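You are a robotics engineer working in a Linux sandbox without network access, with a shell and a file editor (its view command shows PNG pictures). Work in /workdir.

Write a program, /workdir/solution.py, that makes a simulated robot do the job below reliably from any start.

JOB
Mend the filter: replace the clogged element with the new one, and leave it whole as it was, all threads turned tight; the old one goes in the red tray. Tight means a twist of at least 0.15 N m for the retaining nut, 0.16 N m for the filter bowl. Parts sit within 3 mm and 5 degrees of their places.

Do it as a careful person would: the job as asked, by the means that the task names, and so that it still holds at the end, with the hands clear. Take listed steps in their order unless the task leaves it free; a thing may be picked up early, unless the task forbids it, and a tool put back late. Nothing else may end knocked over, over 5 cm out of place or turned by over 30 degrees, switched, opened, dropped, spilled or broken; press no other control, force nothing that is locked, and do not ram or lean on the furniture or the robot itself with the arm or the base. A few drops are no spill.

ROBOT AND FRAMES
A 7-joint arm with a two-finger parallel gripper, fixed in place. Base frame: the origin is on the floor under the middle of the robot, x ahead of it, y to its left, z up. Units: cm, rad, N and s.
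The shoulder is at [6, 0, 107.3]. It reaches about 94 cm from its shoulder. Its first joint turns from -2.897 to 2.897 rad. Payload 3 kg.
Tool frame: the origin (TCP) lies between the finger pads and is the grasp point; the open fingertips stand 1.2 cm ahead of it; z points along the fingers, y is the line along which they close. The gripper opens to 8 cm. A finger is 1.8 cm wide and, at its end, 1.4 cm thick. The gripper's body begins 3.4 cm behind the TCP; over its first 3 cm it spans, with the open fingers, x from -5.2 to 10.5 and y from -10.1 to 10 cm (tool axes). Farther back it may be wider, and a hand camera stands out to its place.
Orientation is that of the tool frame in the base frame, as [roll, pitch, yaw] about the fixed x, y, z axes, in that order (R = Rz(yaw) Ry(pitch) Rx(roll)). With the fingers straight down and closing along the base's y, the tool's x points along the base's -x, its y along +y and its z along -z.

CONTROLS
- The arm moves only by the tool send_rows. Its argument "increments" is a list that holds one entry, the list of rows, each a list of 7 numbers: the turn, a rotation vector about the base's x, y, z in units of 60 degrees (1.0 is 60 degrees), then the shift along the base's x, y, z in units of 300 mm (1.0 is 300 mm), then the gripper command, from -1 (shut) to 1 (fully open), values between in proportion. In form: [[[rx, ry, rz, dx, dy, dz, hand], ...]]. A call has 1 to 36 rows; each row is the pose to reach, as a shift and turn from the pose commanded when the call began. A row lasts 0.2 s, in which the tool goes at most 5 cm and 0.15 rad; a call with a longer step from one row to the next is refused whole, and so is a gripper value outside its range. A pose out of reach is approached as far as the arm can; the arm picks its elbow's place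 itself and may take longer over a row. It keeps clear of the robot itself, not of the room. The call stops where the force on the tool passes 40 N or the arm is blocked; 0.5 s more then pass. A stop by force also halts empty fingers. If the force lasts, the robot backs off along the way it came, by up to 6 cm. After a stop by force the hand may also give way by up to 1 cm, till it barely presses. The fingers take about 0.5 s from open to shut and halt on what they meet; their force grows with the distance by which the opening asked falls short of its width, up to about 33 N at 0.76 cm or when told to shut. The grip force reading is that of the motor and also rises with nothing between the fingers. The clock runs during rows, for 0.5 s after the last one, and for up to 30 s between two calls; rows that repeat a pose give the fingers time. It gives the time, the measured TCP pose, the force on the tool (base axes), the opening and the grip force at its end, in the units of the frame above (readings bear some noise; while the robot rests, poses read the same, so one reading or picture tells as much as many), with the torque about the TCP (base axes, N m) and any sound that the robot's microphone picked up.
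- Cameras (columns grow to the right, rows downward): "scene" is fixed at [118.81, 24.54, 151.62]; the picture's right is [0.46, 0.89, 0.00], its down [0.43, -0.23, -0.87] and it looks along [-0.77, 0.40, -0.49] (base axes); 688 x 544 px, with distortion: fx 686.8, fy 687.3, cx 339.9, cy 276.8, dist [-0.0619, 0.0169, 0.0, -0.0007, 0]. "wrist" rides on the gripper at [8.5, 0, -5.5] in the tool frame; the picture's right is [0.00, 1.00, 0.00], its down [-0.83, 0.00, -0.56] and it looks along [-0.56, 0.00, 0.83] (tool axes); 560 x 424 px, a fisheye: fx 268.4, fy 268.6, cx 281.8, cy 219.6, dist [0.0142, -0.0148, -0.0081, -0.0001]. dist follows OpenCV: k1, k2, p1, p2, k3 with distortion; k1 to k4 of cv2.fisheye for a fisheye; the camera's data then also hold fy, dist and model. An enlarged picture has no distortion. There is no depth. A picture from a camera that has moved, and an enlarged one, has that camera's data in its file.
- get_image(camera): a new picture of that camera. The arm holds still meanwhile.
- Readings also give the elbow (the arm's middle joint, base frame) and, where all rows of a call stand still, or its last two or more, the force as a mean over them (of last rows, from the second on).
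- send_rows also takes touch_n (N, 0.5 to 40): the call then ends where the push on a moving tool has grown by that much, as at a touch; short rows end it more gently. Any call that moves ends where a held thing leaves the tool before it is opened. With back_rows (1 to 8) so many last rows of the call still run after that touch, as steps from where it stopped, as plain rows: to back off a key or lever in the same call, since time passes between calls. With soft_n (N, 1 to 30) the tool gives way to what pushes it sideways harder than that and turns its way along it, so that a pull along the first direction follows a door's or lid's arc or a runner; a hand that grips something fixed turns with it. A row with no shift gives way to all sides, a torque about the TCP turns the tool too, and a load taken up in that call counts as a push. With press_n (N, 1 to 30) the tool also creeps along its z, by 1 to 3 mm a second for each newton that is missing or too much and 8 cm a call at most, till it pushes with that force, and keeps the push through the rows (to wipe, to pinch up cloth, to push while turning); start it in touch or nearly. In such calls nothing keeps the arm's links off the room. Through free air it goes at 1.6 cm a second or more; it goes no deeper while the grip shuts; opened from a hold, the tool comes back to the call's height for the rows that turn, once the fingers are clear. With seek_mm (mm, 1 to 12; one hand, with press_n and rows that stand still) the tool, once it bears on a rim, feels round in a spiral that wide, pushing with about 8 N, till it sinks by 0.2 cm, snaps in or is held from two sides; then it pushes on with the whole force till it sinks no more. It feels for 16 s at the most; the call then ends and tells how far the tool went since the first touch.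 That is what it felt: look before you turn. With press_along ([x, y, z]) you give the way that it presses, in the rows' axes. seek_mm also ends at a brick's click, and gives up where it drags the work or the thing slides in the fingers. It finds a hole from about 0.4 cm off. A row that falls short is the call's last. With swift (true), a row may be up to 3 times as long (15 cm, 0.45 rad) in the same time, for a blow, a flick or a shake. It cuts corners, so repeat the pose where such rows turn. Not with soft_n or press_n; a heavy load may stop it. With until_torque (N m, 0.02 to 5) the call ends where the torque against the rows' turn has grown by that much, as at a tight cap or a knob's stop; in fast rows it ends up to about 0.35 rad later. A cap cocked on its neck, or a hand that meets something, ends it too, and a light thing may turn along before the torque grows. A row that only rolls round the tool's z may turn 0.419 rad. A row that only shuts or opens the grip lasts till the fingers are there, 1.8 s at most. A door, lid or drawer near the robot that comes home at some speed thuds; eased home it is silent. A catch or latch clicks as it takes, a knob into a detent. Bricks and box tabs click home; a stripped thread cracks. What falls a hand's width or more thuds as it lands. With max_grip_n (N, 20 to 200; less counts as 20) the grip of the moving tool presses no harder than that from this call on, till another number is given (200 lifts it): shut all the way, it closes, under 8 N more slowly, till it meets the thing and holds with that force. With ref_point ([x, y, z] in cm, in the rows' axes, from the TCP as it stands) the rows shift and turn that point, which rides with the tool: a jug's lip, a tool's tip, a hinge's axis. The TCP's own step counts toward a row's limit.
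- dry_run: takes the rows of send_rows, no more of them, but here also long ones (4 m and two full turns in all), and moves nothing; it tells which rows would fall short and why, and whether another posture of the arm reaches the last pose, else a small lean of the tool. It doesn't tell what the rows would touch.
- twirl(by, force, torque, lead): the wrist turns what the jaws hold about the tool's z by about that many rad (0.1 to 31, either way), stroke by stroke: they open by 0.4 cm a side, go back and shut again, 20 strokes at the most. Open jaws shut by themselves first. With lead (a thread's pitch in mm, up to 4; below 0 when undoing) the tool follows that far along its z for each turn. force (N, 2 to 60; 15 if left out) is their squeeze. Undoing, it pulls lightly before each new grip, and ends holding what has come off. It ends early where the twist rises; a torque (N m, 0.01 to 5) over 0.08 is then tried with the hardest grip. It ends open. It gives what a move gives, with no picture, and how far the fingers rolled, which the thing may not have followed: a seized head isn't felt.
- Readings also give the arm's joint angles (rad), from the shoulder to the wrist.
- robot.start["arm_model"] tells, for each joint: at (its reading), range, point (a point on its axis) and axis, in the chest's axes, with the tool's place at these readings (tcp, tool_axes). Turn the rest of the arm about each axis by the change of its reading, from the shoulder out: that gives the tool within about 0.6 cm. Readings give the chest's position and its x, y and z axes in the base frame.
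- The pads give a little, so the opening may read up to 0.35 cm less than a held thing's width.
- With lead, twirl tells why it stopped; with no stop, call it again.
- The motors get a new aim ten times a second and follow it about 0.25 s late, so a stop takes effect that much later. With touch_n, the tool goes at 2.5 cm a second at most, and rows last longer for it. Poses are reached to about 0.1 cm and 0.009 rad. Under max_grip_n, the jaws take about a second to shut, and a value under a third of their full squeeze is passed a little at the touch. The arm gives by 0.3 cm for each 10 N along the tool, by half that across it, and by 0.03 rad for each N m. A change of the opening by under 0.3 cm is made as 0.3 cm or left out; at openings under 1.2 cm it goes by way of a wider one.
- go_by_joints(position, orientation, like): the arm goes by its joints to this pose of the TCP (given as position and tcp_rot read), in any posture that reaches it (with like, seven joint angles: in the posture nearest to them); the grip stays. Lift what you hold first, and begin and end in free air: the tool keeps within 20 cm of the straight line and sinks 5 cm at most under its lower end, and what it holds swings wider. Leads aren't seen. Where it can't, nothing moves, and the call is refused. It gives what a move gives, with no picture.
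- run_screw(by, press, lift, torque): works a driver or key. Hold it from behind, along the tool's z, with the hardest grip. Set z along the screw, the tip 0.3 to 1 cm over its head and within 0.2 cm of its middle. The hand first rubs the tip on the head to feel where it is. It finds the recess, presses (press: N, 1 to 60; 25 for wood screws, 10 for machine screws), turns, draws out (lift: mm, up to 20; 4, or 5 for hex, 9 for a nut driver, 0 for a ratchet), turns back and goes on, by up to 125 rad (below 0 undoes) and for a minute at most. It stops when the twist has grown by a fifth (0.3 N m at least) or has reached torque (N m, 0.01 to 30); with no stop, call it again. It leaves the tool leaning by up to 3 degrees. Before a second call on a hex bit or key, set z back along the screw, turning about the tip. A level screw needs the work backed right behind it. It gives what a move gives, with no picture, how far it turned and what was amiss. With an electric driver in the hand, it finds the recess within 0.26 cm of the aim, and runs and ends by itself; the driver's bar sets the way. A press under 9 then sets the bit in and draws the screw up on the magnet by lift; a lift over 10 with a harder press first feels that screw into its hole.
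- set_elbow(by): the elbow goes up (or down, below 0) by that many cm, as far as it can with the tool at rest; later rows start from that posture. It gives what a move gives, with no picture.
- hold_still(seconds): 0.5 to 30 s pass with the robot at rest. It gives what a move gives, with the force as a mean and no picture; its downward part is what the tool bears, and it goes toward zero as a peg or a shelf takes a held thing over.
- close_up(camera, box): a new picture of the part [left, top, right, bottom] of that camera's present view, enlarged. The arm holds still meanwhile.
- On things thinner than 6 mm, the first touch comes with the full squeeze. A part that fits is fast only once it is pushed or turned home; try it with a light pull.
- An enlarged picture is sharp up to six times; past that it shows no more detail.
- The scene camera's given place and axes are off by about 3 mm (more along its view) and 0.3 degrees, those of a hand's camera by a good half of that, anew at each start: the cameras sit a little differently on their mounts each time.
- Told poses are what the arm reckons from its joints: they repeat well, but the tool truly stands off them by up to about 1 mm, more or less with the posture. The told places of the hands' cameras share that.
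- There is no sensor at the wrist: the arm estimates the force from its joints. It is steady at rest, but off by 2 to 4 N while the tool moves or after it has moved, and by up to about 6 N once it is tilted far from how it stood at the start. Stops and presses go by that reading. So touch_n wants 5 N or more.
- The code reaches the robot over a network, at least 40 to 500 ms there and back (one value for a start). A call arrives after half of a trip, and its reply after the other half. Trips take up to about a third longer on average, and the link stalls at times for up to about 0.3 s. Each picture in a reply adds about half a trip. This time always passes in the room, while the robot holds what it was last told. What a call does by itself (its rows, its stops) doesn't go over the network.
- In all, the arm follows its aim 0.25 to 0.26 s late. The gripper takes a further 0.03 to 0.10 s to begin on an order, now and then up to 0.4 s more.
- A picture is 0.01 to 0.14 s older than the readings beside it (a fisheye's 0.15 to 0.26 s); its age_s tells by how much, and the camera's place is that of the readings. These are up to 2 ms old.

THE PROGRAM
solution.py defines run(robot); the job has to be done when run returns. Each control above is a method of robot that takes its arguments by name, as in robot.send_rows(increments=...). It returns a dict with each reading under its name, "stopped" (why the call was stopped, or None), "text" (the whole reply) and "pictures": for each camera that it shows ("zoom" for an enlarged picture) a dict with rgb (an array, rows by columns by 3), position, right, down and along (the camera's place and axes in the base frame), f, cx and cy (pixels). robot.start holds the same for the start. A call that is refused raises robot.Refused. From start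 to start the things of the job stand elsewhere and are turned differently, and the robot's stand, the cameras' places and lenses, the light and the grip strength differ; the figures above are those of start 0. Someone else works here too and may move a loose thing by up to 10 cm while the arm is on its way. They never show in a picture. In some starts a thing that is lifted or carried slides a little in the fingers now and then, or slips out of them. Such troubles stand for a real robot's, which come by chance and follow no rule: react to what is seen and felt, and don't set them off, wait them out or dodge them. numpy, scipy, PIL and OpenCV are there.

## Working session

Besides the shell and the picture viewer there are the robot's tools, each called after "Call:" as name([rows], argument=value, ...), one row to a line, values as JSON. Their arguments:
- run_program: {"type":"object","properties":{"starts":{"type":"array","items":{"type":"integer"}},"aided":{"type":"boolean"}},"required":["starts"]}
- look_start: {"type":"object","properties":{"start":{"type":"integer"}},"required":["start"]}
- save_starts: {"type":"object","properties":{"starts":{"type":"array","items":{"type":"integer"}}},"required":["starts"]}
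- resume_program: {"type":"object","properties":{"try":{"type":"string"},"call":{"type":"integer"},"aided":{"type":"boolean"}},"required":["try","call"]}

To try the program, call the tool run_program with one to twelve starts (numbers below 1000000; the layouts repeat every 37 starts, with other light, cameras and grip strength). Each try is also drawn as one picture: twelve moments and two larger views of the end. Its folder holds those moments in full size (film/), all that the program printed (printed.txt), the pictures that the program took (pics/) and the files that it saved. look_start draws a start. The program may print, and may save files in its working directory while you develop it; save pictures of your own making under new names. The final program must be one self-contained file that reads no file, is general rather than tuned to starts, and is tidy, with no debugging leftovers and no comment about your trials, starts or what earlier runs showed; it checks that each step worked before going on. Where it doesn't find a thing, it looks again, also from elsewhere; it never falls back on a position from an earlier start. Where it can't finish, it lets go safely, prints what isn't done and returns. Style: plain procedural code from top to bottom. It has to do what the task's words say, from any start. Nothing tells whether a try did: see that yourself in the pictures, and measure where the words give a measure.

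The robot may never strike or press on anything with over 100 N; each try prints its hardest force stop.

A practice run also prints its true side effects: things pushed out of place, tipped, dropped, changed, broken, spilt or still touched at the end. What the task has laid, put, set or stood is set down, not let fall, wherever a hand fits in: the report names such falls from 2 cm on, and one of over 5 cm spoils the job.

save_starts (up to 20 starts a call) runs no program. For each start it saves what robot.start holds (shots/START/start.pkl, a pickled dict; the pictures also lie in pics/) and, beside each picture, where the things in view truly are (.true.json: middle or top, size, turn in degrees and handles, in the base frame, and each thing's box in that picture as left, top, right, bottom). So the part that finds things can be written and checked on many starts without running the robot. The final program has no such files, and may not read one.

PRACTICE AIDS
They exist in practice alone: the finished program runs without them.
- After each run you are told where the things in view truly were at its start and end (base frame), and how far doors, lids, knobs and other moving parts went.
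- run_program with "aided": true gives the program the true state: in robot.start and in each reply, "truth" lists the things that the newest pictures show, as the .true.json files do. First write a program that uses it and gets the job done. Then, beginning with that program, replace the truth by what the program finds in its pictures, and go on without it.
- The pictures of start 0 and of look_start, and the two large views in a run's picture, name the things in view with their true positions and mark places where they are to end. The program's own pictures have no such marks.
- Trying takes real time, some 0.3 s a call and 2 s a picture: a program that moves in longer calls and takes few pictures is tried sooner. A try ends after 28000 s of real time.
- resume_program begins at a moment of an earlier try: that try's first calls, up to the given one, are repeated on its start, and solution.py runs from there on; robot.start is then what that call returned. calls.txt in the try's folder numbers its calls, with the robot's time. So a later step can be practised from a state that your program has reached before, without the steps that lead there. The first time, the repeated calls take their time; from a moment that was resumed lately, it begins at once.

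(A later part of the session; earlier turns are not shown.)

```bash
cd /workdir && cat p2_arm.py p3_find.py
```

```text
# ---------------------------------------------------------------- the arm

class Trouble(Exception):
    """The job can't go on."""


class Mishap(Trouble):
    """A step went wrong and can be tried again."""


now = {}      # the robot, its last reply, the pose and opening last asked for, the held part, the camera's mount error
where = {}    # name: (place, turn) of each thing that isn't in the fingers


def call(control, **arguments):
    now["reply"] = getattr(now["robot"], control)(**arguments)
    now["aim"] = tool_pose()
    return now["reply"]["stopped"] or ""


def tool_pose():
    return np.array(now["reply"]["position"], float), Rotation.from_euler("xyz", now["reply"]["tcp_rot"]).as_matrix()


def wrapped(angle, middle=0.0):
    return (angle - middle + np.pi) % (2 * np.pi) - np.pi + middle


def bearing(place):
    return np.arctan2(place[1] - SHOULDER[1], place[0] - SHOULDER[0])


def at_bearing(angle, radius, z):
    return np.array([SHOULDER[0] + radius * np.cos(angle), SHOULDER[1] + radius * np.sin(angle), z])


def drawn_in(place, radius, z):
    """The place at height z, no farther from the shoulder than the radius."""
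    return at_bearing(bearing(place), min(np.linalg.norm((place - SHOULDER)[:2]), radius), z)


def pointing_down(place, roll):
    """The tool's turn with the fingers straight down at that place and the last joint near that angle."""
    return turned(UP * (bearing(place) + np.pi - roll)) @ np.diag([1.0, -1.0, -1.0])


def wrist_roll(place, turn):
    outward = unit((place - 21 * turn[:, 2] - SHOULDER) * [1, 1, 0])
    return wrapped(np.arctan2(outward @ turn[:, 1], -outward @ turn[:, 0]), -0.8)


def in_reach(place, turn):
    """Whether the arm, elbow up, reaches a tool pose with its wrist joints well inside their ranges."""
    flange = place - 20.7 * turn[:, 2] - SHOULDER
    wrist = flange - 8.8 * unit(flange - (flange @ turn[:, 2]) * turn[:, 2])
    span, outward = np.linalg.norm(wrist), unit(wrist * [1, 1, 0])
    if not 25 < span < 71.2:
        return False
    forearm = np.arccos(wrist[2] / span) + np.arccos((span ** 2 + 39.3 ** 2 - 32.7 ** 2) / (2 * 39.3 * span)) + 0.21
    bend = wrapped(np.arctan2(turn[:, 2] @ outward, turn[2, 2]) - forearm)
    return bend > abs(turn[:, 2] @ np.cross(UP, outward)) - 0.4 and -3.35 < wrist_roll(place, turn) < 1.7


def swing(start, end):
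    """The shortest rotation vector that takes one direction into another."""
    normal = np.cross(start, end)
    return unit(normal) * np.arctan2(np.linalg.norm(normal), start @ end)


def poses_between(start, end, step):
    """Tool poses, one a row, on the straight line; the wrist rolls the way that stays inside its range."""
    leans = [swing(-UP, turn[:, 2]) for _, turn in (start, end)]
    level = [turned(-lean) @ turn for lean, (_, turn) in zip(leans, (start, end))]
    yaw = [np.arctan2(turn[1, 0], turn[0, 0]) for turn in level]
    rolled = wrapped(wrist_roll(*start), now["reply"]["joint angles"][6])
    spin = wrapped(yaw[1] - yaw[0])
    if abs(spin) > 0.1:
        spin = wrapped(spin, rolled - wrist_roll(*end) + bearing(end[0]) - bearing(start[0]))
    count = int(max(np.linalg.norm(end[0] - start[0]) / step, (abs(spin) + np.linalg.norm(leans[1] - leans[0])) / 0.13)) + 1
    return [(start[0] + share * (end[0] - start[0]),
             turned(leans[0] + share * (leans[1] - leans[0])) @ turned(UP * share * spin) @ level[0])
            for share in np.arange(1, count + 1) / count]


def move(place=None, turn=None, step=3.0, **guards):
    """Moves the tool in a straight line. Gives True if a touch ended the move."""
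    end = (now["aim"][0] if place is None else place, now["aim"][1] if turn is None else turn)
    poses = poses_between(now["aim"], end, step) + [end]
    for first in range(0, len(poses), 22):
        (place, turn), batch = now["aim"], poses[first:first + 22]
        rows = [[*Rotation.from_matrix(to_turn @ turn.T).as_rotvec() / (np.pi / 3), *(to_place - place) / 30,
                 now["opening"] / 4 - 1] for to_place, to_turn in batch]
        stopped = call("send_rows", increments=[np.array(rows).tolist()], **guards)
        if now["held"] and ("left the tool" in stopped or now["reply"]["opening"] < 1.5):
            raise Mishap(f"the {release()} slipped out of the fingers")
        if "as much as was asked" in stopped:
            line = unit(batch[-1][0] - place)
            now["aim"] = (place + line * ((now["aim"][0] - place) @ line), turn)
            return True
        if stopped or np.linalg.norm(now["aim"][0] - batch[-1][0]) > 1 or np.trace(now["aim"][1].T @ batch[-1][1]) < 2.99:
            now["barred"].append(end)
            raise Mishap("the hand met something" if stopped else "a pose was out of the arm's reach")
        if "out of reach" not in now["reply"]["text"]:
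            now["aim"] = batch[-1]
    return False


def set_opening(width):
    now["opening"] = float(np.clip(width, 0, 8))
    move()


def release():
    """Notes that the held part is on its own from here on, and gives its name."""
    name = now["held"][0]
    where[name], now["held"] = held_pose(*tool_pose()), None
    return name


def by_joints(place, turn, like):
    """Goes to a pose in the posture nearest to these joint angles. Gives False if there is no way there."""
    try:
        stopped = call("go_by_joints", position=place.tolist(), like=[float(angle) for angle in like],
                       orientation=Rotation.from_matrix(turn).as_euler("xyz").tolist())
    except now["robot"].Refused:
        return False
    if stopped:
        raise Trouble(f"the arm was stopped on its way ({stopped})")
    now["aim"] = (place, turn)
    return True


def face(goal):
    """Brings the arm, elbow up, high in front of the goal. If the robot's mast is in the way, the arm first backs
    away from it, folds up and swings past it."""
    heading = bearing(goal)
    ready = at_bearing(heading, 55, 110)
    for _ in range(5):
        if by_joints(ready, pointing_down(ready, 0), [heading, 0.1, 0, 1.9, 0, 1.2, 0]):
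            return
        here = bearing(now["aim"][0])
        folds = [np.clip(wrapped(here, heading), -2.8, 2.8), heading]
        if not all(by_joints(at_bearing(angle, 14, 135), pointing_down(at_bearing(angle, 14, 135), 0),
                             [angle, -1.1, 0, 2.1, 0, 2.1, 0]) for angle in folds):
            away = 0.3 * np.sign(wrapped(here - heading))
            place, turn = now["aim"]
            by_joints(SHOULDER + turned(UP * away) @ (place - SHOULDER), turned(UP * away) @ turn,
                      np.array(now["reply"]["joint angles"]) + [away, 0, 0, 0, 0, 0, 0])
    raise Trouble("the arm finds no way to the bench")


# ---------------------------------------------------------------- room for the hand

def points_of(name):
    place, turn = where[name]
    return place + THINGS[name]["points"] @ turn.T


def obstacles(left_out=None):
    return np.vstack([np.zeros((1, 3))] + [points_of(name) for name in where if name != left_out])


def foot(name, place, turn):
    """The height of a thing's lowest point."""
    return place[2] + np.min(THINGS[name]["points"] @ turn[2])


def held_pose(place, turn):
    """The held part's pose when the tool has this one."""
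    _, offset, twist = now["held"]
    return place + turn @ offset, turn @ twist


def held_body(place, turn):
    return [(THINGS[now["held"][0]]["pieces"], *held_pose(place, turn))] if now["held"] else []


def lowest(turn):
    """How far the hand and what it holds reach below the TCP."""
    points = [PALM["points"], [[x, 0, 1.2] for x in (-0.9, 0.9)]]
    if now["held"]:
        name, offset, twist = now["held"]
        points.append(offset + THINGS[name]["points"] @ twist.T)
    return -np.min(np.vstack(points) @ turn[2])


def clearance(points, pieces, place, turn):
    return np.min(distance(points[np.linalg.norm(points - place, axis=1) < 24], pieces, place, turn), initial=np.inf)


def awkwardness(place, turn, opening, points):
    """A cost of a tool pose: infinite if the hand doesn't fit or reach, and low if it is upright with room round it."""
    over_bench = place[2] + np.min(PALM["points"] @ turn[2]) - BENCH
    if over_bench < 0.4 or not in_reach(place, turn):
        return np.inf
    palm_room = clearance(points, PALM["pieces"], place, turn)
    finger_room = clearance(points, fingers(opening), place, turn)
    if palm_room < 0.5 or finger_room < 0.05:
        return np.inf
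    crowding = np.sum(distance(now["clutter"], PALM["pieces"], place, turn) < 1)
    failures = sum(max(0, np.trace(turn.T @ way) - 2) for spot, way in now["barred"] if np.linalg.norm((spot - place)[:2]) < 4)
    return ((np.arccos(min(1, -turn[2, 2])) / 0.3) ** 2 + max(0, 3.5 - palm_room) ** 2 + 2 * max(0, 1 - finger_room)
            + 2 * max(0, 1.5 - over_bench) + 0.2 * crowding + 10 * failures + 0.03 * (wrist_roll(place, turn) + 0.8) ** 2)


def is_clear(points, place, turn):
    """Whether the hand and what it holds have room at that pose."""
    bodies = [(fingers(now["reply"]["opening"]), place, turn)] + held_body(place, turn)
    return all(clearance(points, *body) > 0.7 for body in bodies) and clearance(points, PALM["pieces"], place, turn) > 1.5


def travel(place, turn):
    """Lifts the hand till the way is clear and takes it across, to stand over that pose. A part is carried low."""
    start, facing = now["aim"]
    path = [(start, facing)] + poses_between((start, facing), (place, turn), 1.0)
    points = np.vstack([obstacles(), now["clutter"], now["taken"][::3] + 3 * UP])
    height = max(BENCH + (1.5 if now["held"] else 13) + max(lowest(way) for _, way in path), place[2])
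    while height < 104 and not all(is_clear(points, np.r_[spot[:2], height], way) for spot, way in path):
        height += 0.4
    pace = 1.5 if now["held"] else 3.5
    if height > start[2]:
        move(np.r_[start[:2], height], step=pace)
    move(np.r_[place[:2], height], turn, step=pace)


# ---------------------------------------------------------------- finding things

SURE, CERTAIN = 0.5, 0.75     # how much of a thing's outline the pictures must bear out
VANTAGES = [(16, 3), (-14, 3), (0, -10), (0, 12), (36, -5), (-36, -5)]     # cm from the filter, along the bench and back


def look():
    """A picture from the hand's camera, which knows what the fingers hide."""
    view = remounted(as_view(now["robot"].get_image(camera="wrist")["pictures"]["wrist"]), now["mount"])
    view["fingers"] = [(fingers(now["reply"]["opening"]), *tool_pose())]
    view["held"] = held_body(*tool_pose())
    return view


def seeing(name, views):
    """The views with everything noted that may hide the named thing."""
    others = [(THINGS[other]["pieces"], *where[other]) for other in where if other not in (name, "tray", "board")]
    in_hand = now["held"] and now["held"][0] == name
    return [dict(view, hiders=others + view["fingers"] + ([] if in_hand else view["held"])) for view in views]


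def look_round(centre, z=104.0):
    """Four pictures from over a place, with the hand turned a quarter further for each."""
    place = drawn_in(centre, 75 if z > 96 else 78, z)
    rolls = [1.4, 0, -1.4, -2.8] if now["reply"]["joint angles"][6] > -0.7 else [-2.8, -1.4, 0, 1.4]
    views = []
    for roll in rolls:
        travel(place, pointing_down(place, roll))
        views.append(look())
    return views


def likely_filters(view):
    """Where a picture from afar suggests that the filter stands, the likeliest place first."""
    places = grid(SHOULDER, 88, 0.8)
    places = places[project(view, places)[2] & (np.linalg.norm((places - SHOULDER)[:, :2], axis=1) > 35)]
    bowls = search([view], THINGS["bowl"], places + THINGS["bowl"]["seat"] * UP, [LEVEL], 0.7, 15)
    fits = [best_of(search([view], FILTER, grid(place, 3, 0.5), yaws(18, np.pi), 0.5, 1)) for _, place, _ in bowls
            if not hidden(view, place[None], [(PALM["pieces"], *tool_pose())])[0]]
    return [place for score, place, _ in sorted(fits, key=lambda fit: -fit[0]) if score > 0.4]


def find_filter():
    """Finds and measures the filter. Gives the pictures from over it."""
    tried = []
    for attempt in range(8):
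        scene = as_view(now["robot"].get_image(camera="scene")["pictures"]["scene"])
        guesses = likely_filters(scene)[:2] + [at_bearing(angle, 62, BENCH) for angle in np.arange(-1.8, 2.5, 0.6)]
        guess = next(guess for guess in guesses if all(np.linalg.norm(guess - place) > 5 for place in tried))
        tried.append(guess)
        face(guess)
        views, mount = seeing("head", look_round(guess)), np.zeros(6)
        for _, place, turn in search(views, FILTER, grid(guess, 22, 0.5), yaws(18, np.pi), 0.4, 1):
            place, turn = refine(views, FILTER, place, turn, [1, 1, 0, 0, 0, 0.1], 0.6, mount=mount)
            if fine_match([remounted(view, mount) for view in views], FILTER, place, turn) > SURE:
                return measure_filter(place, turn, views if np.linalg.norm(place - guess) < 4 else look_round(place))
    raise Trouble("the filter isn't to be found")


def measure_filter(place, turn, views):
    """Measures where the filter's head is, and on its plate how the hand's camera is mounted."""
    where.update({name: (place + THINGS[name]["seat"] * UP, LEVEL) for name in ("bowl", "nut", "old element")})
    both = seeing("head", views + look_round(place, 93.0))
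    place, turn = refine(both, THINGS["head"], place, turn, [1, 1, 0.03, 0, 0, 0.1], 0.5, mount=now["mount"])
    where["head"] = (place, turn if turn[:, 1] @ (place - SHOULDER) > 0 else turn @ turned(UP * np.pi))
    return [remounted(view, now["mount"]) for view in views]


def find_board(views):
    """Notes the instruction board that leans behind the filter, if there is one."""
    place, turn = where["head"]
    turns = [turned(UP * angle) @ turn @ BOARD_LEAN for angle in np.arange(-0.6, 0.61, 0.06)]
    score, *pose = best_of(search(views, THINGS["board"], grid(place + 21 * turn[:, 1], 20, 1.3), turns, 1.1, 1))
    if score > SURE:
        where["board"] = refine(seeing("board", views), THINGS["board"], *pose, [1, 1, 0, 0, 0, 0.1], 1.5)


def map_bench(views):
    """Notes where the bench isn't bare for other reasons than the things of the job."""
    steps = np.arange(-42, 42.1, 0.5)
    cells = np.stack([*np.meshgrid(steps, steps), np.zeros((len(steps),) * 2)], axis=-1) + where["head"][0]
    bare = np.zeros(cells.shape[:2], bool)
    for view in views:
        tone = np.log(sample(view, cells))
        tone = np.nan_to_num(tone - np.nanmedian(tone[np.linalg.norm(cells - where["head"][0], axis=-1) < 17]), nan=9)
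        bare |= (abs(tone) < 0.45) & (ndimage.maximum_filter(tone, 3) - ndimage.minimum_filter(tone, 3) < 0.18)
    for name in where:
        bare |= distance(cells + UP, THINGS[name]["pieces"], *where[name]) < 3
    now["taken"] = cells[~bare]
    bulky = ndimage.binary_opening(~bare, np.ones((7, 7)))
    now["clutter"] = cells[::2, ::2][bulky[::2, ::2]] + 8 * UP


def on_filter(name):
    return name in where and np.linalg.norm((where[name][0] - where["head"][0])[:2]) < 1


def in_tray(name):
    place, turn = where["tray"]
    return abs((where[name][0] - place) @ turn)[:2].max() < 3.8 and foot(name, *where[name]) < BENCH + 1


def floor_spots(name, centre, radius, step):
    """Places on the bench, on the filter's head and in the tray where no other thing of the job stands."""
    spots = grid(centre, radius, step)
    for other in where.keys() & FLOORS.keys():
        for piece, height in zip(THINGS[other]["pieces"], FLOORS[other]):
            spots[distance(spots + 0.1 * UP, [piece], *where[other]) < 0, 2] = BENCH + height
    for other in where.keys() - {name, "tray"}:
        spots = spots[distance(spots + 2 * UP, THINGS[other]["pieces"], *where[other]) > 0.8]
    return spots


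def has_room(name, place, turn):
    """Whether a part at that pose stays out of the other things."""
    points = place + THINGS[name]["points"] @ turn.T
    return all(distance(points, THINGS[other]["pieces"], *where[other]).min() > -0.5 for other in where.keys() - {name, "tray"})


def spot_part(name, views, centre, radius):
    """The best (score, place, turn) of a part on the filter or within the radius, in any way that it can rest or lean."""
    thing, views, fits = THINGS[name], seeing(name, views), []

    def try_at(places, turns, probe, give, count=1):
        fits.extend(fit for fit in fits_among(views, thing, places, turns, probe, give, count) if has_room(name, *fit[1:]))
        return best_of(fits)

    score, resting = 0.0, [1, 1, 0.15, 0.02, 0.02, 0.2]
    if name != "new element" or not on_filter("old element"):
        heights = thing["seat"] + np.arange(0, thing["thread"] + 1.5, 0.2)
        score, place, turn = try_at(where["head"][0] + heights[:, None] * UP, [LEVEL], 0.25, [0.2, 0.2, 0.3, 0.03, 0.03, 0])
    for tilt, height in thing["rests"]:
        spots = floor_spots(name, place, 2, 0.25) if score > CERTAIN else floor_spots(name, centre, radius, 0.5)
        turns = [spin @ turned([tilt, 0, 0]) for spin in yaws(24 if 0 < tilt < np.pi else 1)]
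        score, place, turn = try_at(spots + height * UP, turns, 0.35, resting, 6)
    if score > 0.5 * SURE:
        for lying in turns[::2]:
            score, place, turn = try_at(floor_spots(name, place, 2, 0.25) + height * UP, [lying], 0.2, resting)
    if 0.5 * SURE < score < CERTAIN and distance(obstacles(name), thing["pieces"], place, turn).min() < 1:
        spots = np.vstack([grid(place, 1, 0.25, place[2] + rise) for rise in (0, 0.5)])
        for spin in yaws(6):
            try_at(spots, [turned(0.25 * spin[0]) @ turn], 0.2, [1, 1, 0.5, 0.2, 0.2, 0.2])
    return best_of(fits)


def spot_tray(name, views, centre, radius):
    return best_of(fits_among(seeing(name, views), THINGS[name], grid(centre, radius, 1.0), yaws(6, np.pi / 2), 0.9,
                              [1, 1, 0, 0, 0, 0.3]))


def find(name, centre, views=None):
    """Looks for the tray or a part from over the place where it should be, then from other places along the bench.
    Whatever only seems to be it gets a second look from straight above."""
    where.pop(name, None)
    spot, (axis, turn) = spot_tray if name == "tray" else spot_part, where["head"]
    for over in [centre] + [axis + turn @ [along, back, 0] for along, back in VANTAGES]:
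        score, *pose = spot(name, views or look_round(over), over, 25)
        if 0.8 * SURE < score <= THINGS[name]["sure"]:
            score, *pose = spot(name, look_round(pose[0]), pose[0], 5)
        if score > THINGS[name]["sure"]:
            where[name] = tuple(pose)
            return
        views = None
    raise Trouble(f"the {name} isn't to be found")


def track(name, view):
    """Measures anew, in one picture, a thing that should be near its last place. Gives False if it isn't there."""
    place, turn = where[name]
    if name == "tray":
        score, *pose = spot_tray(name, [view], place, 12)
    else:
        views, give = seeing(name, [view]), [1, 1, 0, 0, 0, 0.02 if name == "head" else 0.15 * (abs(turn[2, 2]) < 0.7)]
        score, *pose = best_of(fit for radius in ([0] if name == "head" else [0, 1])
                               for fit in fits_among(views, THINGS[name], grid(place, radius, 0.2, place[2]), [turn], 0.22, give))
    if score > 0.8 * SURE:
        where[name] = tuple(pose)
    return score > 0.8 * SURE


def height_on_filter(name, view):
    """Measures the filter anew, and how far a part on it is over its seat."""
    track("head", view)
    thing = THINGS[name]
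    seat = where["head"][0] + thing["seat"] * UP
    places = seat + np.arange(-0.3, 1.6, 0.1)[:, None] * UP
    score, place, turn = best_of(fits_among(seeing(name, [view]), thing, places, [LEVEL], 0.18, [0.03, 0.03, 0.5, 0, 0, 0]))
    if score < 0.6 * SURE:
        raise Mishap(f"the {name} isn't to be seen on the filter")
    where[name] = (np.r_[seat[:2], place[2]], turn)
    return place[2] - seat[2]


def measure_held(view):
    """Measures where the held part sits between the fingers, in which it may have slid."""
    name, _, twist = now["held"]
    tcp, tool = tool_pose()
    place, turn = held_pose(tcp, tool)
    places = place - np.arange(-0.3, 1.7, 0.1)[:, None] * UP
    score, place, _ = best_of(fits_among(seeing(name, [view]), THINGS[name], places, [turn], 0.17, [0.1, 0.05, 0.5, 0, 0, 0],
                                         axes=tool))
    if score > 0.6 * SURE:
        now["held"] = (name, (place - tcp) @ tool, twist)
```

```bash
cd /workdir && cat p4_job.py
```

```text
# ---------------------------------------------------------------- choosing grips

ANY_TILT = np.arange(0, np.pi + 0.1, 0.1)


def tilt_of(name):
    return np.arccos(np.clip(where[name][1][2, 2], -1, 1))


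def grips(name):
    """Ways to take a part across its width: a cost, the tool's pose, and the part's turn once the fingers have
    squared it up. An element that lies may go either end up."""
    thing, (place, turn) = THINGS[name], where[name]
    if abs(turn[2, 2]) > 0.7:
        axis = turn[:, 2] * np.sign(turn[2, 2])
        ways = [(50 * (axis @ closing) ** 2, place + thing["grip"] * axis - 1.2 * UP, closing,
                 turned(swing(axis, axis - (axis @ closing) * closing)) @ turn) for closing, _, _ in yaws(24)]
    else:
        ways = []
        for end in [turn, turn @ np.diag([1.0, -1.0, -1.0])] if "element" in name else [turn]:
            for skew in np.arange(-1.5, 1.6, 0.3) if name == "nut" else (-0.3, 0, 0.3):
                squared = turned(UP * skew) @ end
                tips = place + thing["side_grip"] * (squared if name == "nut" else end)[:, 2]
                tips[2] = max(tips[2] - 1.2, foot(name, place, turn) + 0.4)
                ways += [(50 * skew ** 2, tips, side * unit(np.cross(UP, squared[:, 2])), squared) for side in (1, -1)]
    for cost, tips, closing, end in ways:
        for lean in np.radians(np.arange(-50, 51, 5)):
            along = turned(closing * lean) @ -UP
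            yield cost, tips + (1.2 * np.cos(lean) + 0.9 * abs(np.sin(lean))) * UP, np.c_[np.cross(closing, along), closing, along], end


def best_placing(name, offset, twist, target, tilt):
    """The easiest (cost, place, turn) of the tool that sets a part, held like this, on the target at that tilt."""
    points, down, options = obstacles(name), np.diag([-1.0, 1.0, -1.0]), []
    x, _, z = down @ twist[:, 2]
    for side in {tilt, -tilt}:
        leaning = turned([0, side - np.arctan2(x, z), 0]) @ down
        middle = target - foot(name, np.zeros(3), leaning @ twist) * UP
        for turn in [spin @ leaning for spin in yaws(24)]:
            tcp = middle - turn @ offset
            rolling = abs(wrist_roll(tcp, turn) - now["reply"]["joint angles"][6])
            options.append((awkwardness(tcp, turn, THINGS[name]["width"] + 1.5, points) + 0.05 * rolling, tcp, turn))
    return min(options, key=lambda option: option[0])


def best_grip(name, target, tilts):
    """The easiest grip on a part from which the hand can set it on the target at one of these tilts, the less the
    better: the tool's pose, the part's turn in the fingers and that tilt. Gives None if there is no such grip."""
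    points, place = obstacles(name), where[name][0]
    options = sorted(((cost + awkwardness(tcp, turn, THINGS[name]["width"] + 2.4, points), tcp, turn, end)
                      for cost, tcp, turn, end in grips(name)), key=lambda option: option[0])
    least, best = np.inf, None
    for tilt in tilts:
        placings = {}
        for cost, tcp, turn, end in options:
            if cost + 50 * (tilt - tilts[0]) >= least:
                break
            hold = tuple(np.round(end[:, 2] @ turn, 2))
            if hold not in placings:
                placings[hold] = best_placing(name, (place - tcp) @ turn, turn.T @ end, target, tilt)[0] + 50 * (tilt - tilts[0])
            if cost + placings[hold] < least:
                least, best = cost + placings[hold], (tcp, turn, end, tilt)
    return best


def free_spot(name):
    """A bare place for a part, near where it is, in easy reach and away from the bench's front, with room round it."""
    (axis, turn), here = where["head"], where[name][0] if name in where else held_pose(*tool_pose())[0]
    spots = grid(axis, 21, 1.0)
    spots = spots[(np.linalg.norm((spots - SHOULDER)[:, :2], axis=1) < 76) & ((spots - axis) @ turn[:, 1] > -10.5)]
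    bare = spatial.cKDTree(np.vstack([now["taken"], axis])).query(spots)[0]
    room = np.min([distance(spots + 0.3 * UP, THINGS[other]["pieces"], *where[other]) + 3 * (other in ("tray", "board"))
                   for other in where.keys() - {name}], axis=0)
    worth = (np.minimum(room, 12) + 2 * np.minimum(room, 7) + 2 * np.minimum(bare, 5)
             - 0.4 * np.linalg.norm((spots - here)[:, :2], axis=1) + 0.3 * np.minimum((spots - axis) @ turn[:, 1], -3))
    return spots[np.argmax(worth)]


# ---------------------------------------------------------------- handling parts

def reach_round(name, tcp, turn):
    """Brings the open fingers round a part, looking at it again at each stage."""
    offset = tcp - where[name][0]
    over = points_of(name)[:, 2].max() + 2.3 - tcp[2]
    set_opening(THINGS[name]["width"] + 2.4)
    travel(tcp + over * UP, turn)
    for height in (over + 3, over, 0):
        if on_filter(name):
            height_on_filter(name, look())
        elif not track(name, look()):
            now["barred"].append((tcp, turn))
            raise Mishap(f"the {name} isn't where it was")
        goal = where[name][0] + offset + height * UP
        move(np.r_[goal[:2], now["aim"][0][2]])
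        if goal[2] < now["aim"][0][2] - 0.15 and move(goal, step=0.5, touch_n=7):
            now["barred"].append((goal, turn))
            raise Mishap(f"the hand met something on its way to the {name}")


def take_hold(name):
    """Shuts the fingers in small steps and notes the part as held, if they stand at its width."""
    width = THINGS[name]["width"]
    steps = [opening for opening in width + np.arange(1.6, -0.5, -0.5) if opening < now["reply"]["opening"]]
    call("send_rows", increments=[[[0] * 6 + [float(opening) / 4 - 1] for opening in steps + [0]]])
    set_opening(0)
    if abs(now["reply"]["opening"] - width) > 0.9:
        raise Mishap(f"the fingers missed the {name}")
    (place, turn), (tcp, tool) = where.pop(name), tool_pose()
    now["held"] = (name, (place - tcp) @ tool * [1, 0, 1], tool.T @ turn)


def shun(place):
    now["taken"] = np.vstack([now["taken"], [*place[:2], BENCH]])


def pick(name, target, tilts=(0.0,)):
    """Takes hold of a loose part so that it can be set on the target at one of these tilts. Gives that tilt."""
    grip = best_grip(name, target, tilts)
    if not grip:
        make_room(name)
        raise Mishap(f"the hand had no room to take the {name}")
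    tcp, turn, end, tilt = grip
    reach_round(name, tcp, turn)
    where[name] = (where[name][0], end)
    take_hold(name)
    return tilt


def make_room(name):
    """Moves the nearest part that may be in the hand's way to this one."""
    apart = {other: np.linalg.norm(where[other][0] - where[name][0]) for other in where.keys() & PARTS - {name}}
    for other in sorted(apart, key=apart.get):
        if apart[other] < 17 and not on_filter(other) and not in_tray(other):
            shun(where[other][0])
            if best_grip(other, free_spot(other), ANY_TILT):
                pick(other, free_spot(other), ANY_TILT)
                return put_aside()


def carry_over(target, tilt=0.0):
    """Brings the held part over the target, by its measured place in the fingers."""
    cost, tcp, turn = best_placing(*now["held"], target, tilt)
    if cost == np.inf:
        shun(target)
        raise Mishap(f"the hand has no room to put the {now['held'][0]} down")
    travel(tcp, turn)
    line_up(target)


def line_up(target):
    """Measures the held part, and the filter if that is the target, and shifts the one over the other."""
    view = look()
    measure_held(view)
    if np.linalg.norm((target - where["head"][0])[:2]) < 1 and track("head", view):
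        target = where["head"][0]
    for _ in range(2):
        shift = (target - held_pose(*tool_pose())[0]) * [1, 1, 0]
        if np.linalg.norm(shift) > 0.05:
            move(now["aim"][0] + shift)


def gap_over(target):
    return foot(now["held"][0], *held_pose(*tool_pose())) - target[2]


def approach(target):
    """Lowers the held part till it is just over the target. Gives False if it meets something before."""
    return gap_over(target) < 1.4 or not move(now["aim"][0] - (gap_over(target) - 1.2) * UP, step=0.5, touch_n=7)


def lower(target):
    """Lowers the held part till it bears on something. Gives how far over the target it then is."""
    if approach(target):
        move(now["aim"][0] - (gap_over(target) + 0.7) * UP, step=0.15, touch_n=5.5)
    return gap_over(target)


def hand_off():
    """Opens the fingers and lifts them straight up, over whatever stood between them."""
    if now["held"]:
        release()
    set_opening(max(now["opening"], now["reply"]["opening"] + 1.5))
    place, turn = now["aim"]
    move(np.r_[place[:2], min(place[2] + lowest(turn) + 2.5, max(place[2], 104))])


def set_down(target):
    """Lowers the held part onto the target, lets go and looks whether it stays there."""
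    name = now["held"][0]
    gap = lower(target)
    if gap > 1.0:
        shun(target)
        raise Mishap(f"something is in the way of the {name}")
    hand_off()
    where[name] = (where[name][0] - gap * UP, where[name][1])
    if tilt_of(name) > 0.1 or not track(name, look()):
        find(name, target)


def put_aside():
    """Sets the held part on a free place of the bench, upright if the hand can, or else as near to that as it can."""
    target = free_spot(now["held"][0])
    tilts = [tilt for tilt in ANY_TILT if best_placing(*now["held"], target, tilt)[0] < np.inf]
    carry_over(target, min(tilts, default=0.0))
    set_down(target)


def stand_up(name):
    """Tips a part that lies or is upside down back onto its foot, in as many grips as that takes."""
    for _ in range(3):
        if tilt_of(name) > 0.3:
            pick(name, free_spot(name), ANY_TILT[ANY_TILT < tilt_of(name) + 0.1])
            put_aside()
    if tilt_of(name) > 0.3:
        raise Mishap(f"the {name} doesn't stand up")


def recover(name):
    """Gets the hand empty and clear after a mishap, and finds the part again."""
    if now["held"]:
        put_aside()
    else:
        hand_off()
        find(name, where[name][0] if name in where else where["head"][0])


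# ---------------------------------------------------------------- the steps of the job

def reach_on_filter(name):
    """Brings the open fingers round a part on the filter, upright and on its axis, from another side at each attempt."""
    tcp = where[name][0] + THINGS[name]["grip"] * UP
    reach_round(name, tcp, pointing_down(tcp, (-0.8, 0.3, -1.9)[now["attempt"] % 3]))


def lifts_off(name):
    """Takes hold of a part on the filter and pulls lightly. Gives True if it comes, or else lets go of it again."""
    take_hold(name)
    place = now["aim"][0]
    if not move(place + 0.9 * UP, step=0.15, touch_n=8):
        return True
    move(place)
    where[name], now["held"] = (place - THINGS[name]["grip"] * UP, LEVEL), None
    set_opening(THINGS[name]["width"] + 2.4)
    return False


def take_off(name):
    """Unscrews the bowl or the nut and stands it on the bench."""
    thing = THINGS[name]
    if not on_filter(name):
        return
    for _ in range(6):
        reach_on_filter(name)
        if where[name][0][2] > BENCH + thing["seat"] + thing["thread"] - 0.15 and lifts_off(name):
            return put_aside()
        start = tool_pose()[0]
        if "come off" in call("twirl", by=-30, force=30, lead=-thing["pitch"], torque=0.8):
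            where[name] = (where[name][0] + (tool_pose()[0][2] - start[2]) * UP, LEVEL)
            take_hold(name)
            return put_aside()
        hand_off()
    raise Mishap(f"the {name} doesn't come off")


def tray_floor():
    return drawn_in(where["tray"][0], 79.2, BENCH + FLOORS["tray"][0])


def discard(name):
    """Sets a part down in the tray and checks that it is in there."""
    tilt = pick(name, tray_floor(), [np.pi / 2 * (abs(where[name][1][2, 2]) < 0.7)])
    for _ in range(4):
        target = tray_floor()
        carry_over(target, tilt)
        if not track("tray", look()):
            find("tray", target)
        elif np.linalg.norm(tray_floor() - target) < 0.7:
            break
    else:
        raise Mishap("the tray isn't where it was")
    set_down(target)
    track("tray", look())
    if not in_tray(name):
        raise Mishap(f"the {name} isn't in the tray")


def put_on(name):
    """Sets a part on its seat or on the start of its thread, and checks that it sits there."""
    thing = THINGS[name]
    if not on_filter(name) or where[name][0][2] > BENCH + thing["seat"] + thing["thread"] + 0.3:
        stand_up(name)
        target = where["head"][0] + (thing["seat"] + thing["thread"] - thing["origin"]) * UP
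        pick(name, target)
        carry_over(target)
        if approach(target):
            line_up(target)
            lower(target)
        if gap_over(target) > 0.25:
            call("send_rows", increments=[[[0] * 6 + [-1]] * 5], press_n=8, press_along=[0, 0, -1], seek_mm=5)
            measure_held(look())
        if abs(gap_over(target)) > 0.35:
            raise Mishap(f"the {name} doesn't go onto the filter")
        hand_off()
        if height_on_filter(name, look()) > thing["thread"] + 0.3:
            raise Mishap(f"the {name} doesn't sit on the filter")


def screw_on(name):
    """Puts the nut or the bowl back and turns it tight; if it jams or doesn't catch, takes it off again."""
    pitch = THINGS[name]["pitch"]
    put_on(name)
    for _ in range(6):
        reach_on_filter(name)
        tight = "rose to the torque" in call("twirl", by=30, force=30, lead=pitch, torque=0.25)
        hand_off()
        seated = height_on_filter(name, look()) < 0.2
        if tight and seated:
            reach_on_filter(name)
            for torque in (0.3, 0.35):
                call("twirl", by=0.6, force=30, lead=pitch, torque=torque)
            return hand_off()
        if tight:
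            break
    take_off(name)
    raise Mishap(f"the {name} doesn't screw down")


def check_tray(name):
    """Looks whether the part is still in the tray, and puts it back if it isn't."""
    views = look_round(where["tray"][0])
    find("tray", where["tray"][0], views)
    find(name, where["tray"][0], views)
    if not in_tray(name):
        discard(name)


def survey():
    views = find_filter()
    find_board(views)
    find("tray", where["head"][0], views)
    find("new element", where["head"][0], views)
    map_bench(views)


def persist(step, name):
    """Does a step; after a mishap it recovers and tries again, unless the same mishap keeps coming back."""
    mishaps = []
    while True:
        now["attempt"] = len(mishaps)
        try:
            if mishaps:
                recover(name)
            return step(name)
        except Mishap as mishap:
            mishaps.append(str(mishap))
            if mishaps.count(mishaps[-1]) > (15 if "slipped" in mishaps[-1] else 5):
                raise
            print(f"Trying again, as {mishap}.")


def withdraw():
    """Puts down what the hand still holds, and leaves the hand open and clear of everything."""
    if now["held"]:
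        try:
            put_aside()
        except Trouble:
            if now["held"]:
                lower(BENCH * UP)
    hand_off()
    place = drawn_in(now["aim"][0], 62, 104)
    travel(place, pointing_down(place, -0.8))


def run(robot):
    now.update(robot=robot, reply=robot.start, opening=8.0, held=None, mount=np.zeros(6), barred=[],
               taken=np.zeros((0, 3)), clutter=np.zeros((0, 3)))
    now["aim"] = tool_pose()
    where.clear()
    steps = [(take_off, "bowl", "take the bowl off"),
             (take_off, "nut", "take the nut off"),
             (discard, "old element", "put the old element in the tray"),
             (put_on, "new element", "put the new element on"),
             (screw_on, "nut", "screw the nut tight"),
             (screw_on, "bowl", "screw the bowl tight"),
             (check_tray, "old element", "check that the old element is still in the tray")]
    try:
        survey()
        while steps:
            persist(*steps[0][:2])
            steps.pop(0)
        print("The filter is mended: new element in, nut and bowl tight, old element in the tray.")
    except (Trouble, robot.Refused) as trouble:
        print(f"Stopped, as {trouble}. Not done: {'; '.join(step[2] for step in steps)}.")
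    try:
        withdraw()
    except (Trouble, robot.Refused) as trouble:
        print(f"The hand isn't clear, as {trouble}.")
```

```bash
cd /workdir && cat lg.sh; ls runs | grep 031; ./lg.sh 031_start57 0 2400 150 | grep -v -E "^\s*$" | grep -i -E "stand|slip|pick|recover|find|take_hold|set_down|trying|grip" | head -70
```

```text
#!/bin/sh
# lg.sh run from to
grep -v "track head True\|track tray\|spot tray" runs/$1/log.txt | awk -v a=$2 -v b=$3 '$1>=a && $1<=b' | sed 's/ax\[0.0, 0.0, 1.0\]//; s/stopped in row [0-9]*: the force on the tool changed by as much.*/TOUCH/; s/  */ /g; s/, /,/g' | cut -c1-${4:-190}
031_start38
031_start40
031_start43
031_start44
031_start55
031_start57
031_start59
031_start60
 49.4 > find tray [64.82,43.02,74.01] (. . . .)
 49.4 > find new element [64.82,43.02,74.01] (. . . .)
 446.2 ! put_aside Mishap('the nut slipped out of the fingers')
 446.2 ! take_off Mishap('the nut slipped out of the fingers')
 446.2 > recover nut
 449.2 > find nut [50.73,33.05,85.2]
 467.3 grip [64.82,43.02,81.64] ax[-0.0,0.17,-0.98] roll -0.99 tilt 0.00
 516.4 > stand_up new element
 516.4 grip [61.93,54.71,78.44] ax[-0.08,0.04,-1.0] roll -1.86 tilt 0.00
 561.2 > stand_up nut
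 561.2 grip [51.11,31.13,76.4] ax[-0.54,0.54,-0.64] roll 1.27 tilt 1.90
 611.3 > find nut [50.77,33.0,74.0]
 761.0 grip [50.53,33.68,75.85] ax[-0.06,-0.16,-0.98] roll -0.55 tilt 1.10
 814.2 > find nut [49.77,33.0,74.0]
 960.3 grip [49.8,35.21,75.79] ax[-0.01,-0.17,-0.98] roll -0.81 tilt 1.10
1010.3 > find nut [49.77,33.0,74.0]
1154.1 ! stand_up Mishap("the nut doesn't stand up")
1154.1 ! put_on Mishap("the nut doesn't stand up")
1154.1 ! screw_on Mishap("the nut doesn't stand up")
1154.1 > recover nut
1168.1 > find nut [49.82,34.26,75.45]
1309.0 > stand_up nut
1309.0 grip [49.91,34.98,75.82] ax[-0.0,-0.17,-0.98] roll -0.84 tilt 1.10
1360.7 > find nut [49.77,33.0,74.0]
1506.1 grip [48.66,34.58,75.83] ax[0.02,-0.17,-0.98] roll -0.94 tilt 1.10
1560.2 > find nut [48.77,33.0,74.0]
1713.9 grip [47.3,34.84,75.71] ax[-0.04,0.07,-1.0] roll 1.70 tilt 0.90
1762.8 > find nut [48.77,33.0,74.0]
1780.1 grip [48.99,32.37,76.15] ax[-0.0,0.09,-1.0] roll -0.95 tilt 0.00
2066.2 > stand_up bowl
2066.2 grip [50.75,57.1,84.51] ax[0.0,0.0,-1.0] roll -0.93 tilt 0.00
2279.2 > find tray [49.78,45.1,74.0] (. . . .)
2279.2 > find old element [49.79,45.03,74.0] (. . . .)
```

```bash
cd /workdir && ./lg.sh 031_start57 560 1200 210 | cut -c1-210 | grep -v "send_rows" | head -90
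```

```text
 561.2 height new element -0.01 0.83 true [64.8,43.0,79.8] tilt 0 yaw -144.0
 561.2 > screw_on nut
 561.2 > put_on nut
 561.2 > stand_up nut
 561.2 free spot nut [50.77,33.0,74.0]
 561.2 grip [51.11,31.13,76.4] ax[-0.54,0.54,-0.64] roll 1.27 tilt 1.90
 573.8 track nut True 1.00 ([51.15,31.14,75.09] ax[0.0,0.0,-1.0]) true [51.0,31.1,74.9] tilt 180 yaw 21.0
 580.7 track nut True 1.00 ([51.11,31.12,75.09] ax[0.0,0.0,-1.0]) true [51.0,31.1,74.9] tilt 180 yaw 21.0
 585.1 track nut True 1.00 ([51.1,31.13,75.09] ax[0.0,0.0,-1.0]) true [51.0,31.1,74.9] tilt 180 yaw 21.0
 589.1 reached nut [51.15,31.14,76.43]
 593.0 hold None 3.01 35.20
 593.0 > put_aside
 593.0 free spot nut [50.77,33.0,74.0]
 601.8 held nut ([-1.01,-0.0,0.89] ax[-0.76,0.0,0.64]) score -0.04 ([50.78,33.04,81.01] ax[0.24,0.91,-0.32]) true [50.8,33.2,80.9] tilt 109 yaw 158.0
 608.2 lower gap 0.12
 611.3 > find nut [50.77,33.0,74.0]
 631.1 spot nut (0.76 [30.72,46.84,74.66] ax[-0.0,-0.0,1.0]) true [50.2,33.0,75.4] tilt 100 yaw 161.0
 651.4 spot nut (0.60 [30.67,46.99,74.76] ax[0.0,0.01,1.0]) true [50.2,33.0,75.4] tilt 100 yaw 161.0
 672.9 spot nut (0.65 [87.45,70.03,74.9] ax[-0.0,0.0,-1.0]) true [50.2,33.0,75.4] tilt 100 yaw 161.0
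 698.2 spot nut (0.60 [87.19,73.17,75.41] ax[0.37,0.91,-0.16]) true [50.2,33.0,75.4] tilt 100 yaw 161.0
 716.4 spot nut (0.73 [32.16,39.36,75.45] ax[-0.98,-0.08,-0.16]) true [50.2,33.0,75.4] tilt 100 yaw 161.0
 742.1 spot nut (0.59 [33.53,39.6,74.9] ax[-0.0,0.0,-1.0]) true [50.2,33.0,75.4] tilt 100 yaw 161.0
 761.0 spot nut (0.99 [50.28,32.99,75.57] ax[0.34,0.93,-0.17]) true [50.2,33.0,75.4] tilt 100 yaw 161.0
 761.0 free spot nut [49.77,33.0,74.0]
 761.0 grip [50.53,33.68,75.85] ax[-0.06,-0.16,-0.98] roll -0.55 tilt 1.10
 778.9 track nut True 1.00 ([50.21,33.0,75.57] ax[0.32,0.93,-0.17]) true [50.2,33.0,75.4] tilt 100 yaw 161.0
 784.5 track nut True 1.00 ([50.25,33.0,75.57] ax[0.32,0.93,-0.17]) true [50.2,33.0,75.4] tilt 100 yaw 161.0
 789.0 track nut True 1.00 ([50.23,33.01,75.57] ax[0.32,0.93,-0.17]) true [50.2,33.0,75.4] tilt 100 yaw 161.0
 793.8 reached nut [50.5,33.72,75.85]
 797.4 hold None 2.50 34.30
 797.4 > put_aside
 797.4 free spot nut [49.77,33.0,74.0]
 802.7 held nut ([0.74,-0.02,0.42] ax[-1.0,-0.0,-0.01]) score 0.55 ([49.77,32.92,79.66] ax[0.01,0.89,0.45]) true [49.8,33.0,79.5] tilt 63 yaw 179.0
 811.1 lower gap 0.08
 814.2 > find nut [49.77,33.0,74.0]
 833.5 spot nut (0.75 [30.72,46.86,74.67] ax[-0.0,-0.0,1.0]) true [49.7,34.4,75.4] tilt 99 yaw 179.0
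 853.4 spot nut (0.58 [30.66,46.99,74.79] ax[0.0,0.01,1.0]) true [49.7,34.4,75.4] tilt 99 yaw 179.0
 872.7 spot nut (0.64 [87.52,68.95,74.89] ax[-0.0,-0.0,-1.0]) true [49.7,34.4,75.4] tilt 99 yaw 179.0
 898.6 spot nut (0.59 [87.12,70.84,75.41] ax[0.33,0.93,-0.16]) true [49.7,34.4,75.4] tilt 99 yaw 179.0
 916.4 spot nut (0.73 [30.89,46.88,74.9] ax[0.0,-0.0,1.0]) true [49.7,34.4,75.4] tilt 99 yaw 179.0
 940.9 spot nut (0.60 [30.63,46.98,74.74] ax[0.0,0.01,1.0]) true [49.7,34.4,75.4] tilt 99 yaw 179.0
 960.3 spot nut (0.99 [49.77,34.47,75.52] ax[0.04,0.99,-0.16]) true [49.7,34.4,75.4] tilt 99 yaw 179.0
 960.3 free spot nut [49.77,33.0,74.0]
 960.3 grip [49.8,35.21,75.79] ax[-0.01,-0.17,-0.98] roll -0.81 tilt 1.10
 978.5 track nut True 1.00 ([49.75,34.47,75.52] ax[0.02,0.99,-0.16]) true [49.7,34.4,75.4] tilt 99 yaw 179.0
 983.9 track nut True 1.00 ([49.74,34.48,75.52] ax[0.02,0.99,-0.16]) true [49.7,34.4,75.4] tilt 99 yaw 179.0
 988.4 track nut True 1.00 ([49.74,34.5,75.52] ax[0.02,0.99,-0.16]) true [49.7,34.4,75.4] tilt 99 yaw 179.0
 993.1 reached nut [49.77,35.23,75.76]
 996.7 hold None 2.48 35.30
 996.7 > put_aside
 996.7 free spot nut [49.77,33.0,74.0]
1001.5 held nut ([0.73,-0.01,0.36] ax[-1.0,0.0,-0.02]) score 0.61 ([49.76,32.98,79.71] ax[0.0,0.89,0.46]) true [49.8,33.0,79.6] tilt 67 yaw -180.0
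1007.3 lower gap 0.01
1010.3 > find nut [49.77,33.0,74.0]
1029.5 spot nut (0.76 [30.69,46.86,74.69] ax[-0.0,-0.0,1.0]) true [49.8,34.2,75.4] tilt 99 yaw -180.0
1048.2 spot nut (0.60 [30.61,47.01,74.79] ax[0.0,0.01,1.0]) true [49.8,34.2,75.4] tilt 99 yaw -180.0
1067.6 spot nut (0.62 [87.51,69.25,74.91] ax[0.0,0.0,-1.0]) true [49.8,34.2,75.4] tilt 99 yaw -180.0
1093.1 spot nut (0.64 [87.21,67.94,75.42] ax[0.22,0.96,-0.16]) true [49.8,34.2,75.4] tilt 99 yaw -180.0
1110.5 spot nut (0.73 [32.29,39.41,75.42] ax[-0.99,-0.06,-0.16]) true [49.8,34.2,75.4] tilt 99 yaw -180.0
1135.0 spot nut (0.61 [32.95,39.54,74.91] ax[-0.0,0.0,-1.0]) true [49.8,34.2,75.4] tilt 99 yaw -180.0
1154.1 spot nut (0.99 [49.82,34.26,75.45] ax[0.01,0.99,-0.15]) true [49.8,34.2,75.4] tilt 99 yaw -180.0
1154.1 ! stand_up Mishap("the nut doesn't stand up")
1154.1 ! put_on Mishap("the nut doesn't stand up")
1154.1 ! screw_on Mishap("the nut doesn't stand up")
1154.1 > recover nut
1168.1 > find nut [49.82,34.26,75.45]
1182.0 spot nut (0.75 [30.69,46.85,74.66] ax[-0.0,-0.0,1.0]) true [49.8,34.2,75.4] tilt 99 yaw -180.0
```

```bash
cd /workdir && for s in 43 60 44; do echo == $s; grep -n -i -E "out of the arm|passed 40|force on the tool (passed|was)|blocked|out of reach" runs/031_start$s/log.txt | cut -c1-260 | head -8; done
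```

```text
== 43
213:1053.2    * send_rows (19.47 78.00 101.83) op 6.60 F (-0.10 -0.10 -0.80) T 0.01 q3 0.3 q7 -0.5 el 114  out of reach, approached as far as the arm can: row 4 (row 4: the arm is stretched; short by 2.1 cm and 0.0 rad)
214:1053.2 ! check_tray Mishap("a pose was out of the arm's reach")
216:1055.6    * send_rows (19.50 77.79 102.89) op 8.00 F (0.40 -0.80 -0.90) T -0.04 q3 0.3 q7 -0.5 el 114  out of reach, approached as far as the arm can: row 1 (row 1: the arm is stretched; short by 1.2 cm and 0.0 rad)
217:1055.6 ! recover Mishap("a pose was out of the arm's reach")
== 60
99: 563.9     * send_rows (55.81 63.04 102.88) op 1.50 F (0.10 2.10 -1.20) T -0.05 q3 0.3 q7 -1.9 el 114  out of reach, approached as far as the arm can: row 5 (row 5: the arm is stretched; short by 1.1 cm and 0.0 rad)
100: 563.9  ! find Mishap("a pose was out of the arm's reach")
101: 563.9 ! recover Mishap("a pose was out of the arm's reach")
== 44
17:  63.1    * twirl (19.64 73.16 87.81) op 4.26 F (0.00 -0.60 0.40) T 0.02 q3 0.2 q7 -0.7 el 122 the force on the tool passed its limit at 40 N (the readings fingers rolled: 0.0 strokes: 0
191: 815.1    * twirl (19.60 73.22 88.41) op 3.31 F (-3.50 2.00 1.10) T 0.14 q3 0.4 q7 -0.6 el 122 the force on the tool passed its limit at 40 N (the readings fingers rolled: 0.0 strokes: 0
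```

```bash
cd /workdir && cat dev.py | head -120; cat runs/031_start44/printed.txt | head; grep -n -i "force" runs/031_start44/calls.txt | head
```

```text
# ======== development hooks
import time as _time, pickle as _pickle
_LOG = open('log.txt', 'w')
def _f(x):
    if isinstance(x, np.ndarray):
        if x.shape == (3, 3): return 'ax' + str(x[:, 2].round(2).tolist())
        return str(x.round(2).tolist()) if x.size < 8 else 'arr'
    if isinstance(x, (float, np.floating)): return '%.2f' % x
    if isinstance(x, (tuple, list)): return '(' + ' '.join(_f(v) for v in x[:6]) + ')'
    if isinstance(x, dict): return '.'
    return getattr(x, '__name__', None) or str(x)
_depth = [0]; _truth = {}; _n = [0]
def _log(*a):
    _LOG.write('%6.1f %s%s\n' % (now['reply']['time_s'] if 'reply' in now else 0, ' ' * _depth[0], ' '.join(_f(v) for v in a))); _LOG.flush()
_NAMES = {'bowl': 'filter bowl', 'nut': 'retaining nut', 'old element': 'clogged element', 'new element': 'new element', 'tray': 'red tray'}
def _t(name):
    t = _truth.get(_NAMES.get(name))
    return 'true %s tilt %s yaw %s' % (t.get('centre') or t.get('top'), t.get('tilt'), t.get('yaw')) if t else ''
def _wrap(name, enter=False, after=None):
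    g = globals()[name]
    def w(*a, **k):
        if enter: _log('>', name, *a); _depth[0] += 1
        try: r = g(*a, **k)
        except BaseException as e:
            if enter: _depth[0] -= 1
            _log('!', name, repr(e)); raise
        if enter: _depth[0] -= 1
        if after: after(r, *a, **k)
        return r
    globals()[name] = w
def _call(r, control, **k):
    p = now['reply']
    extra = [l for l in p['text'].split('\n') if any(s in l for s in ('out of reach', 'sound', 'heard', 'rolled', 'strokes', 'crack', 'thud', 'click'))]
    if 'seek_mm' in k: extra.append(p['text'][:300].replace('\n', ' | '))
    if control != 'send_rows' or r or extra or _VERBOSE:
        _log('  *', control, p['position'], 'op', p['opening'], 'F', p['force'], 'T', p['ft_torque'][2], 'q3 %.1f q7 %.1f el %.0f' % (p['joint angles'][2], p['joint angles'][6], p['elbow'][2]), r[:60], *extra)
_VERBOSE = False
_last = [0]
_wrap('call', after=_call)
_wrap('best_of', after=lambda r, *a, **k: _last.__setitem__(0, r[0]))
_wrap('track', after=lambda r, name, *a: _log('track', name, r, _last[0], where[name], _t(name)))
_wrap('height_on_filter', after=lambda r, name, *a: _log('height', name, r, _last[0], _t(name)))
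_wrap('spot_part', after=lambda r, name, *a: _log('spot', name, r, _t(name)))
_wrap('spot_tray', after=lambda r, *a: _log('spot tray', r, _t('tray')))
def _mh(r, view):
    name = now['held'][0]; hp = held_pose(*tool_pose())
    _log('held', name, now['held'][1:], 'score', fine_match(seeing(name, [view]), THINGS[name], *hp), hp, _t(name))
_wrap('measure_held', after=_mh)
_wrap('lower', after=lambda r, t, **k: _log('lower gap', r))
_wrap('best_grip', after=lambda r, *a: r and _log('grip', r[0], r[1], 'roll', wrist_roll(r[0], r[1]), 'tilt', r[3]))
_wrap('free_spot', after=lambda r, name: _log('free spot', name, r))
_wrap('reach_round', after=lambda r, *a: _log('reached', a[0], tool_pose()[0]))
_wrap('take_hold', after=lambda r, *a: _log('hold', r, now['reply']['opening'], now['reply']['finger_force']))
_wrap('find_filter', after=lambda r: _log('filter', where['head'][0], 'mount', now['mount'] * [1, 1, 1, 1e3, 1e3, 1e3], _t('bowl')))
_wrap('find_board', after=lambda r, v: _log('board', where.get('board')))
for _k in ('take_off', 'discard', 'put_on', 'screw_on', 'put_aside', 'recover', 'find', 'stand_up', 'withdraw', 'face', 'make_room', 'check_tray'):
    _wrap(_k, True)
class _Spy:
    def __init__(s, robot): s._r = robot
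    def __getattr__(s, k):
        v = getattr(s._r, k)
        if not callable(v) or k == 'Refused': return v
        def f(**kw):
            _n[0] += 1
            r = v(**kw)
            if k == 'get_image':
                _truth.clear(); _truth.update({t['name']: t for t in r.get('truth', [])})
                _SHOTS.append(dict(n=_n[0], reply={q: w for q, w in now['reply'].items() if q not in ('pictures', 'text', 'truth', 'arm_model')}, where=dict(where), held=now['held'], mount=now['mount'].copy(), truth=dict(_truth), camera=kw['camera']))
            return r
        return f
_SHOTS = []
_run = run
def run(robot):
    try: _run(_Spy(robot))
    finally:
        _log('cpu', _time.process_time())
        _pickle.dump(dict(shots=_SHOTS, taken=now['taken'], clutter=now['clutter']), open('shots.pkl', 'wb'))
The filter is mended: new element in, nut and bowl tight, old element in the tray.
```

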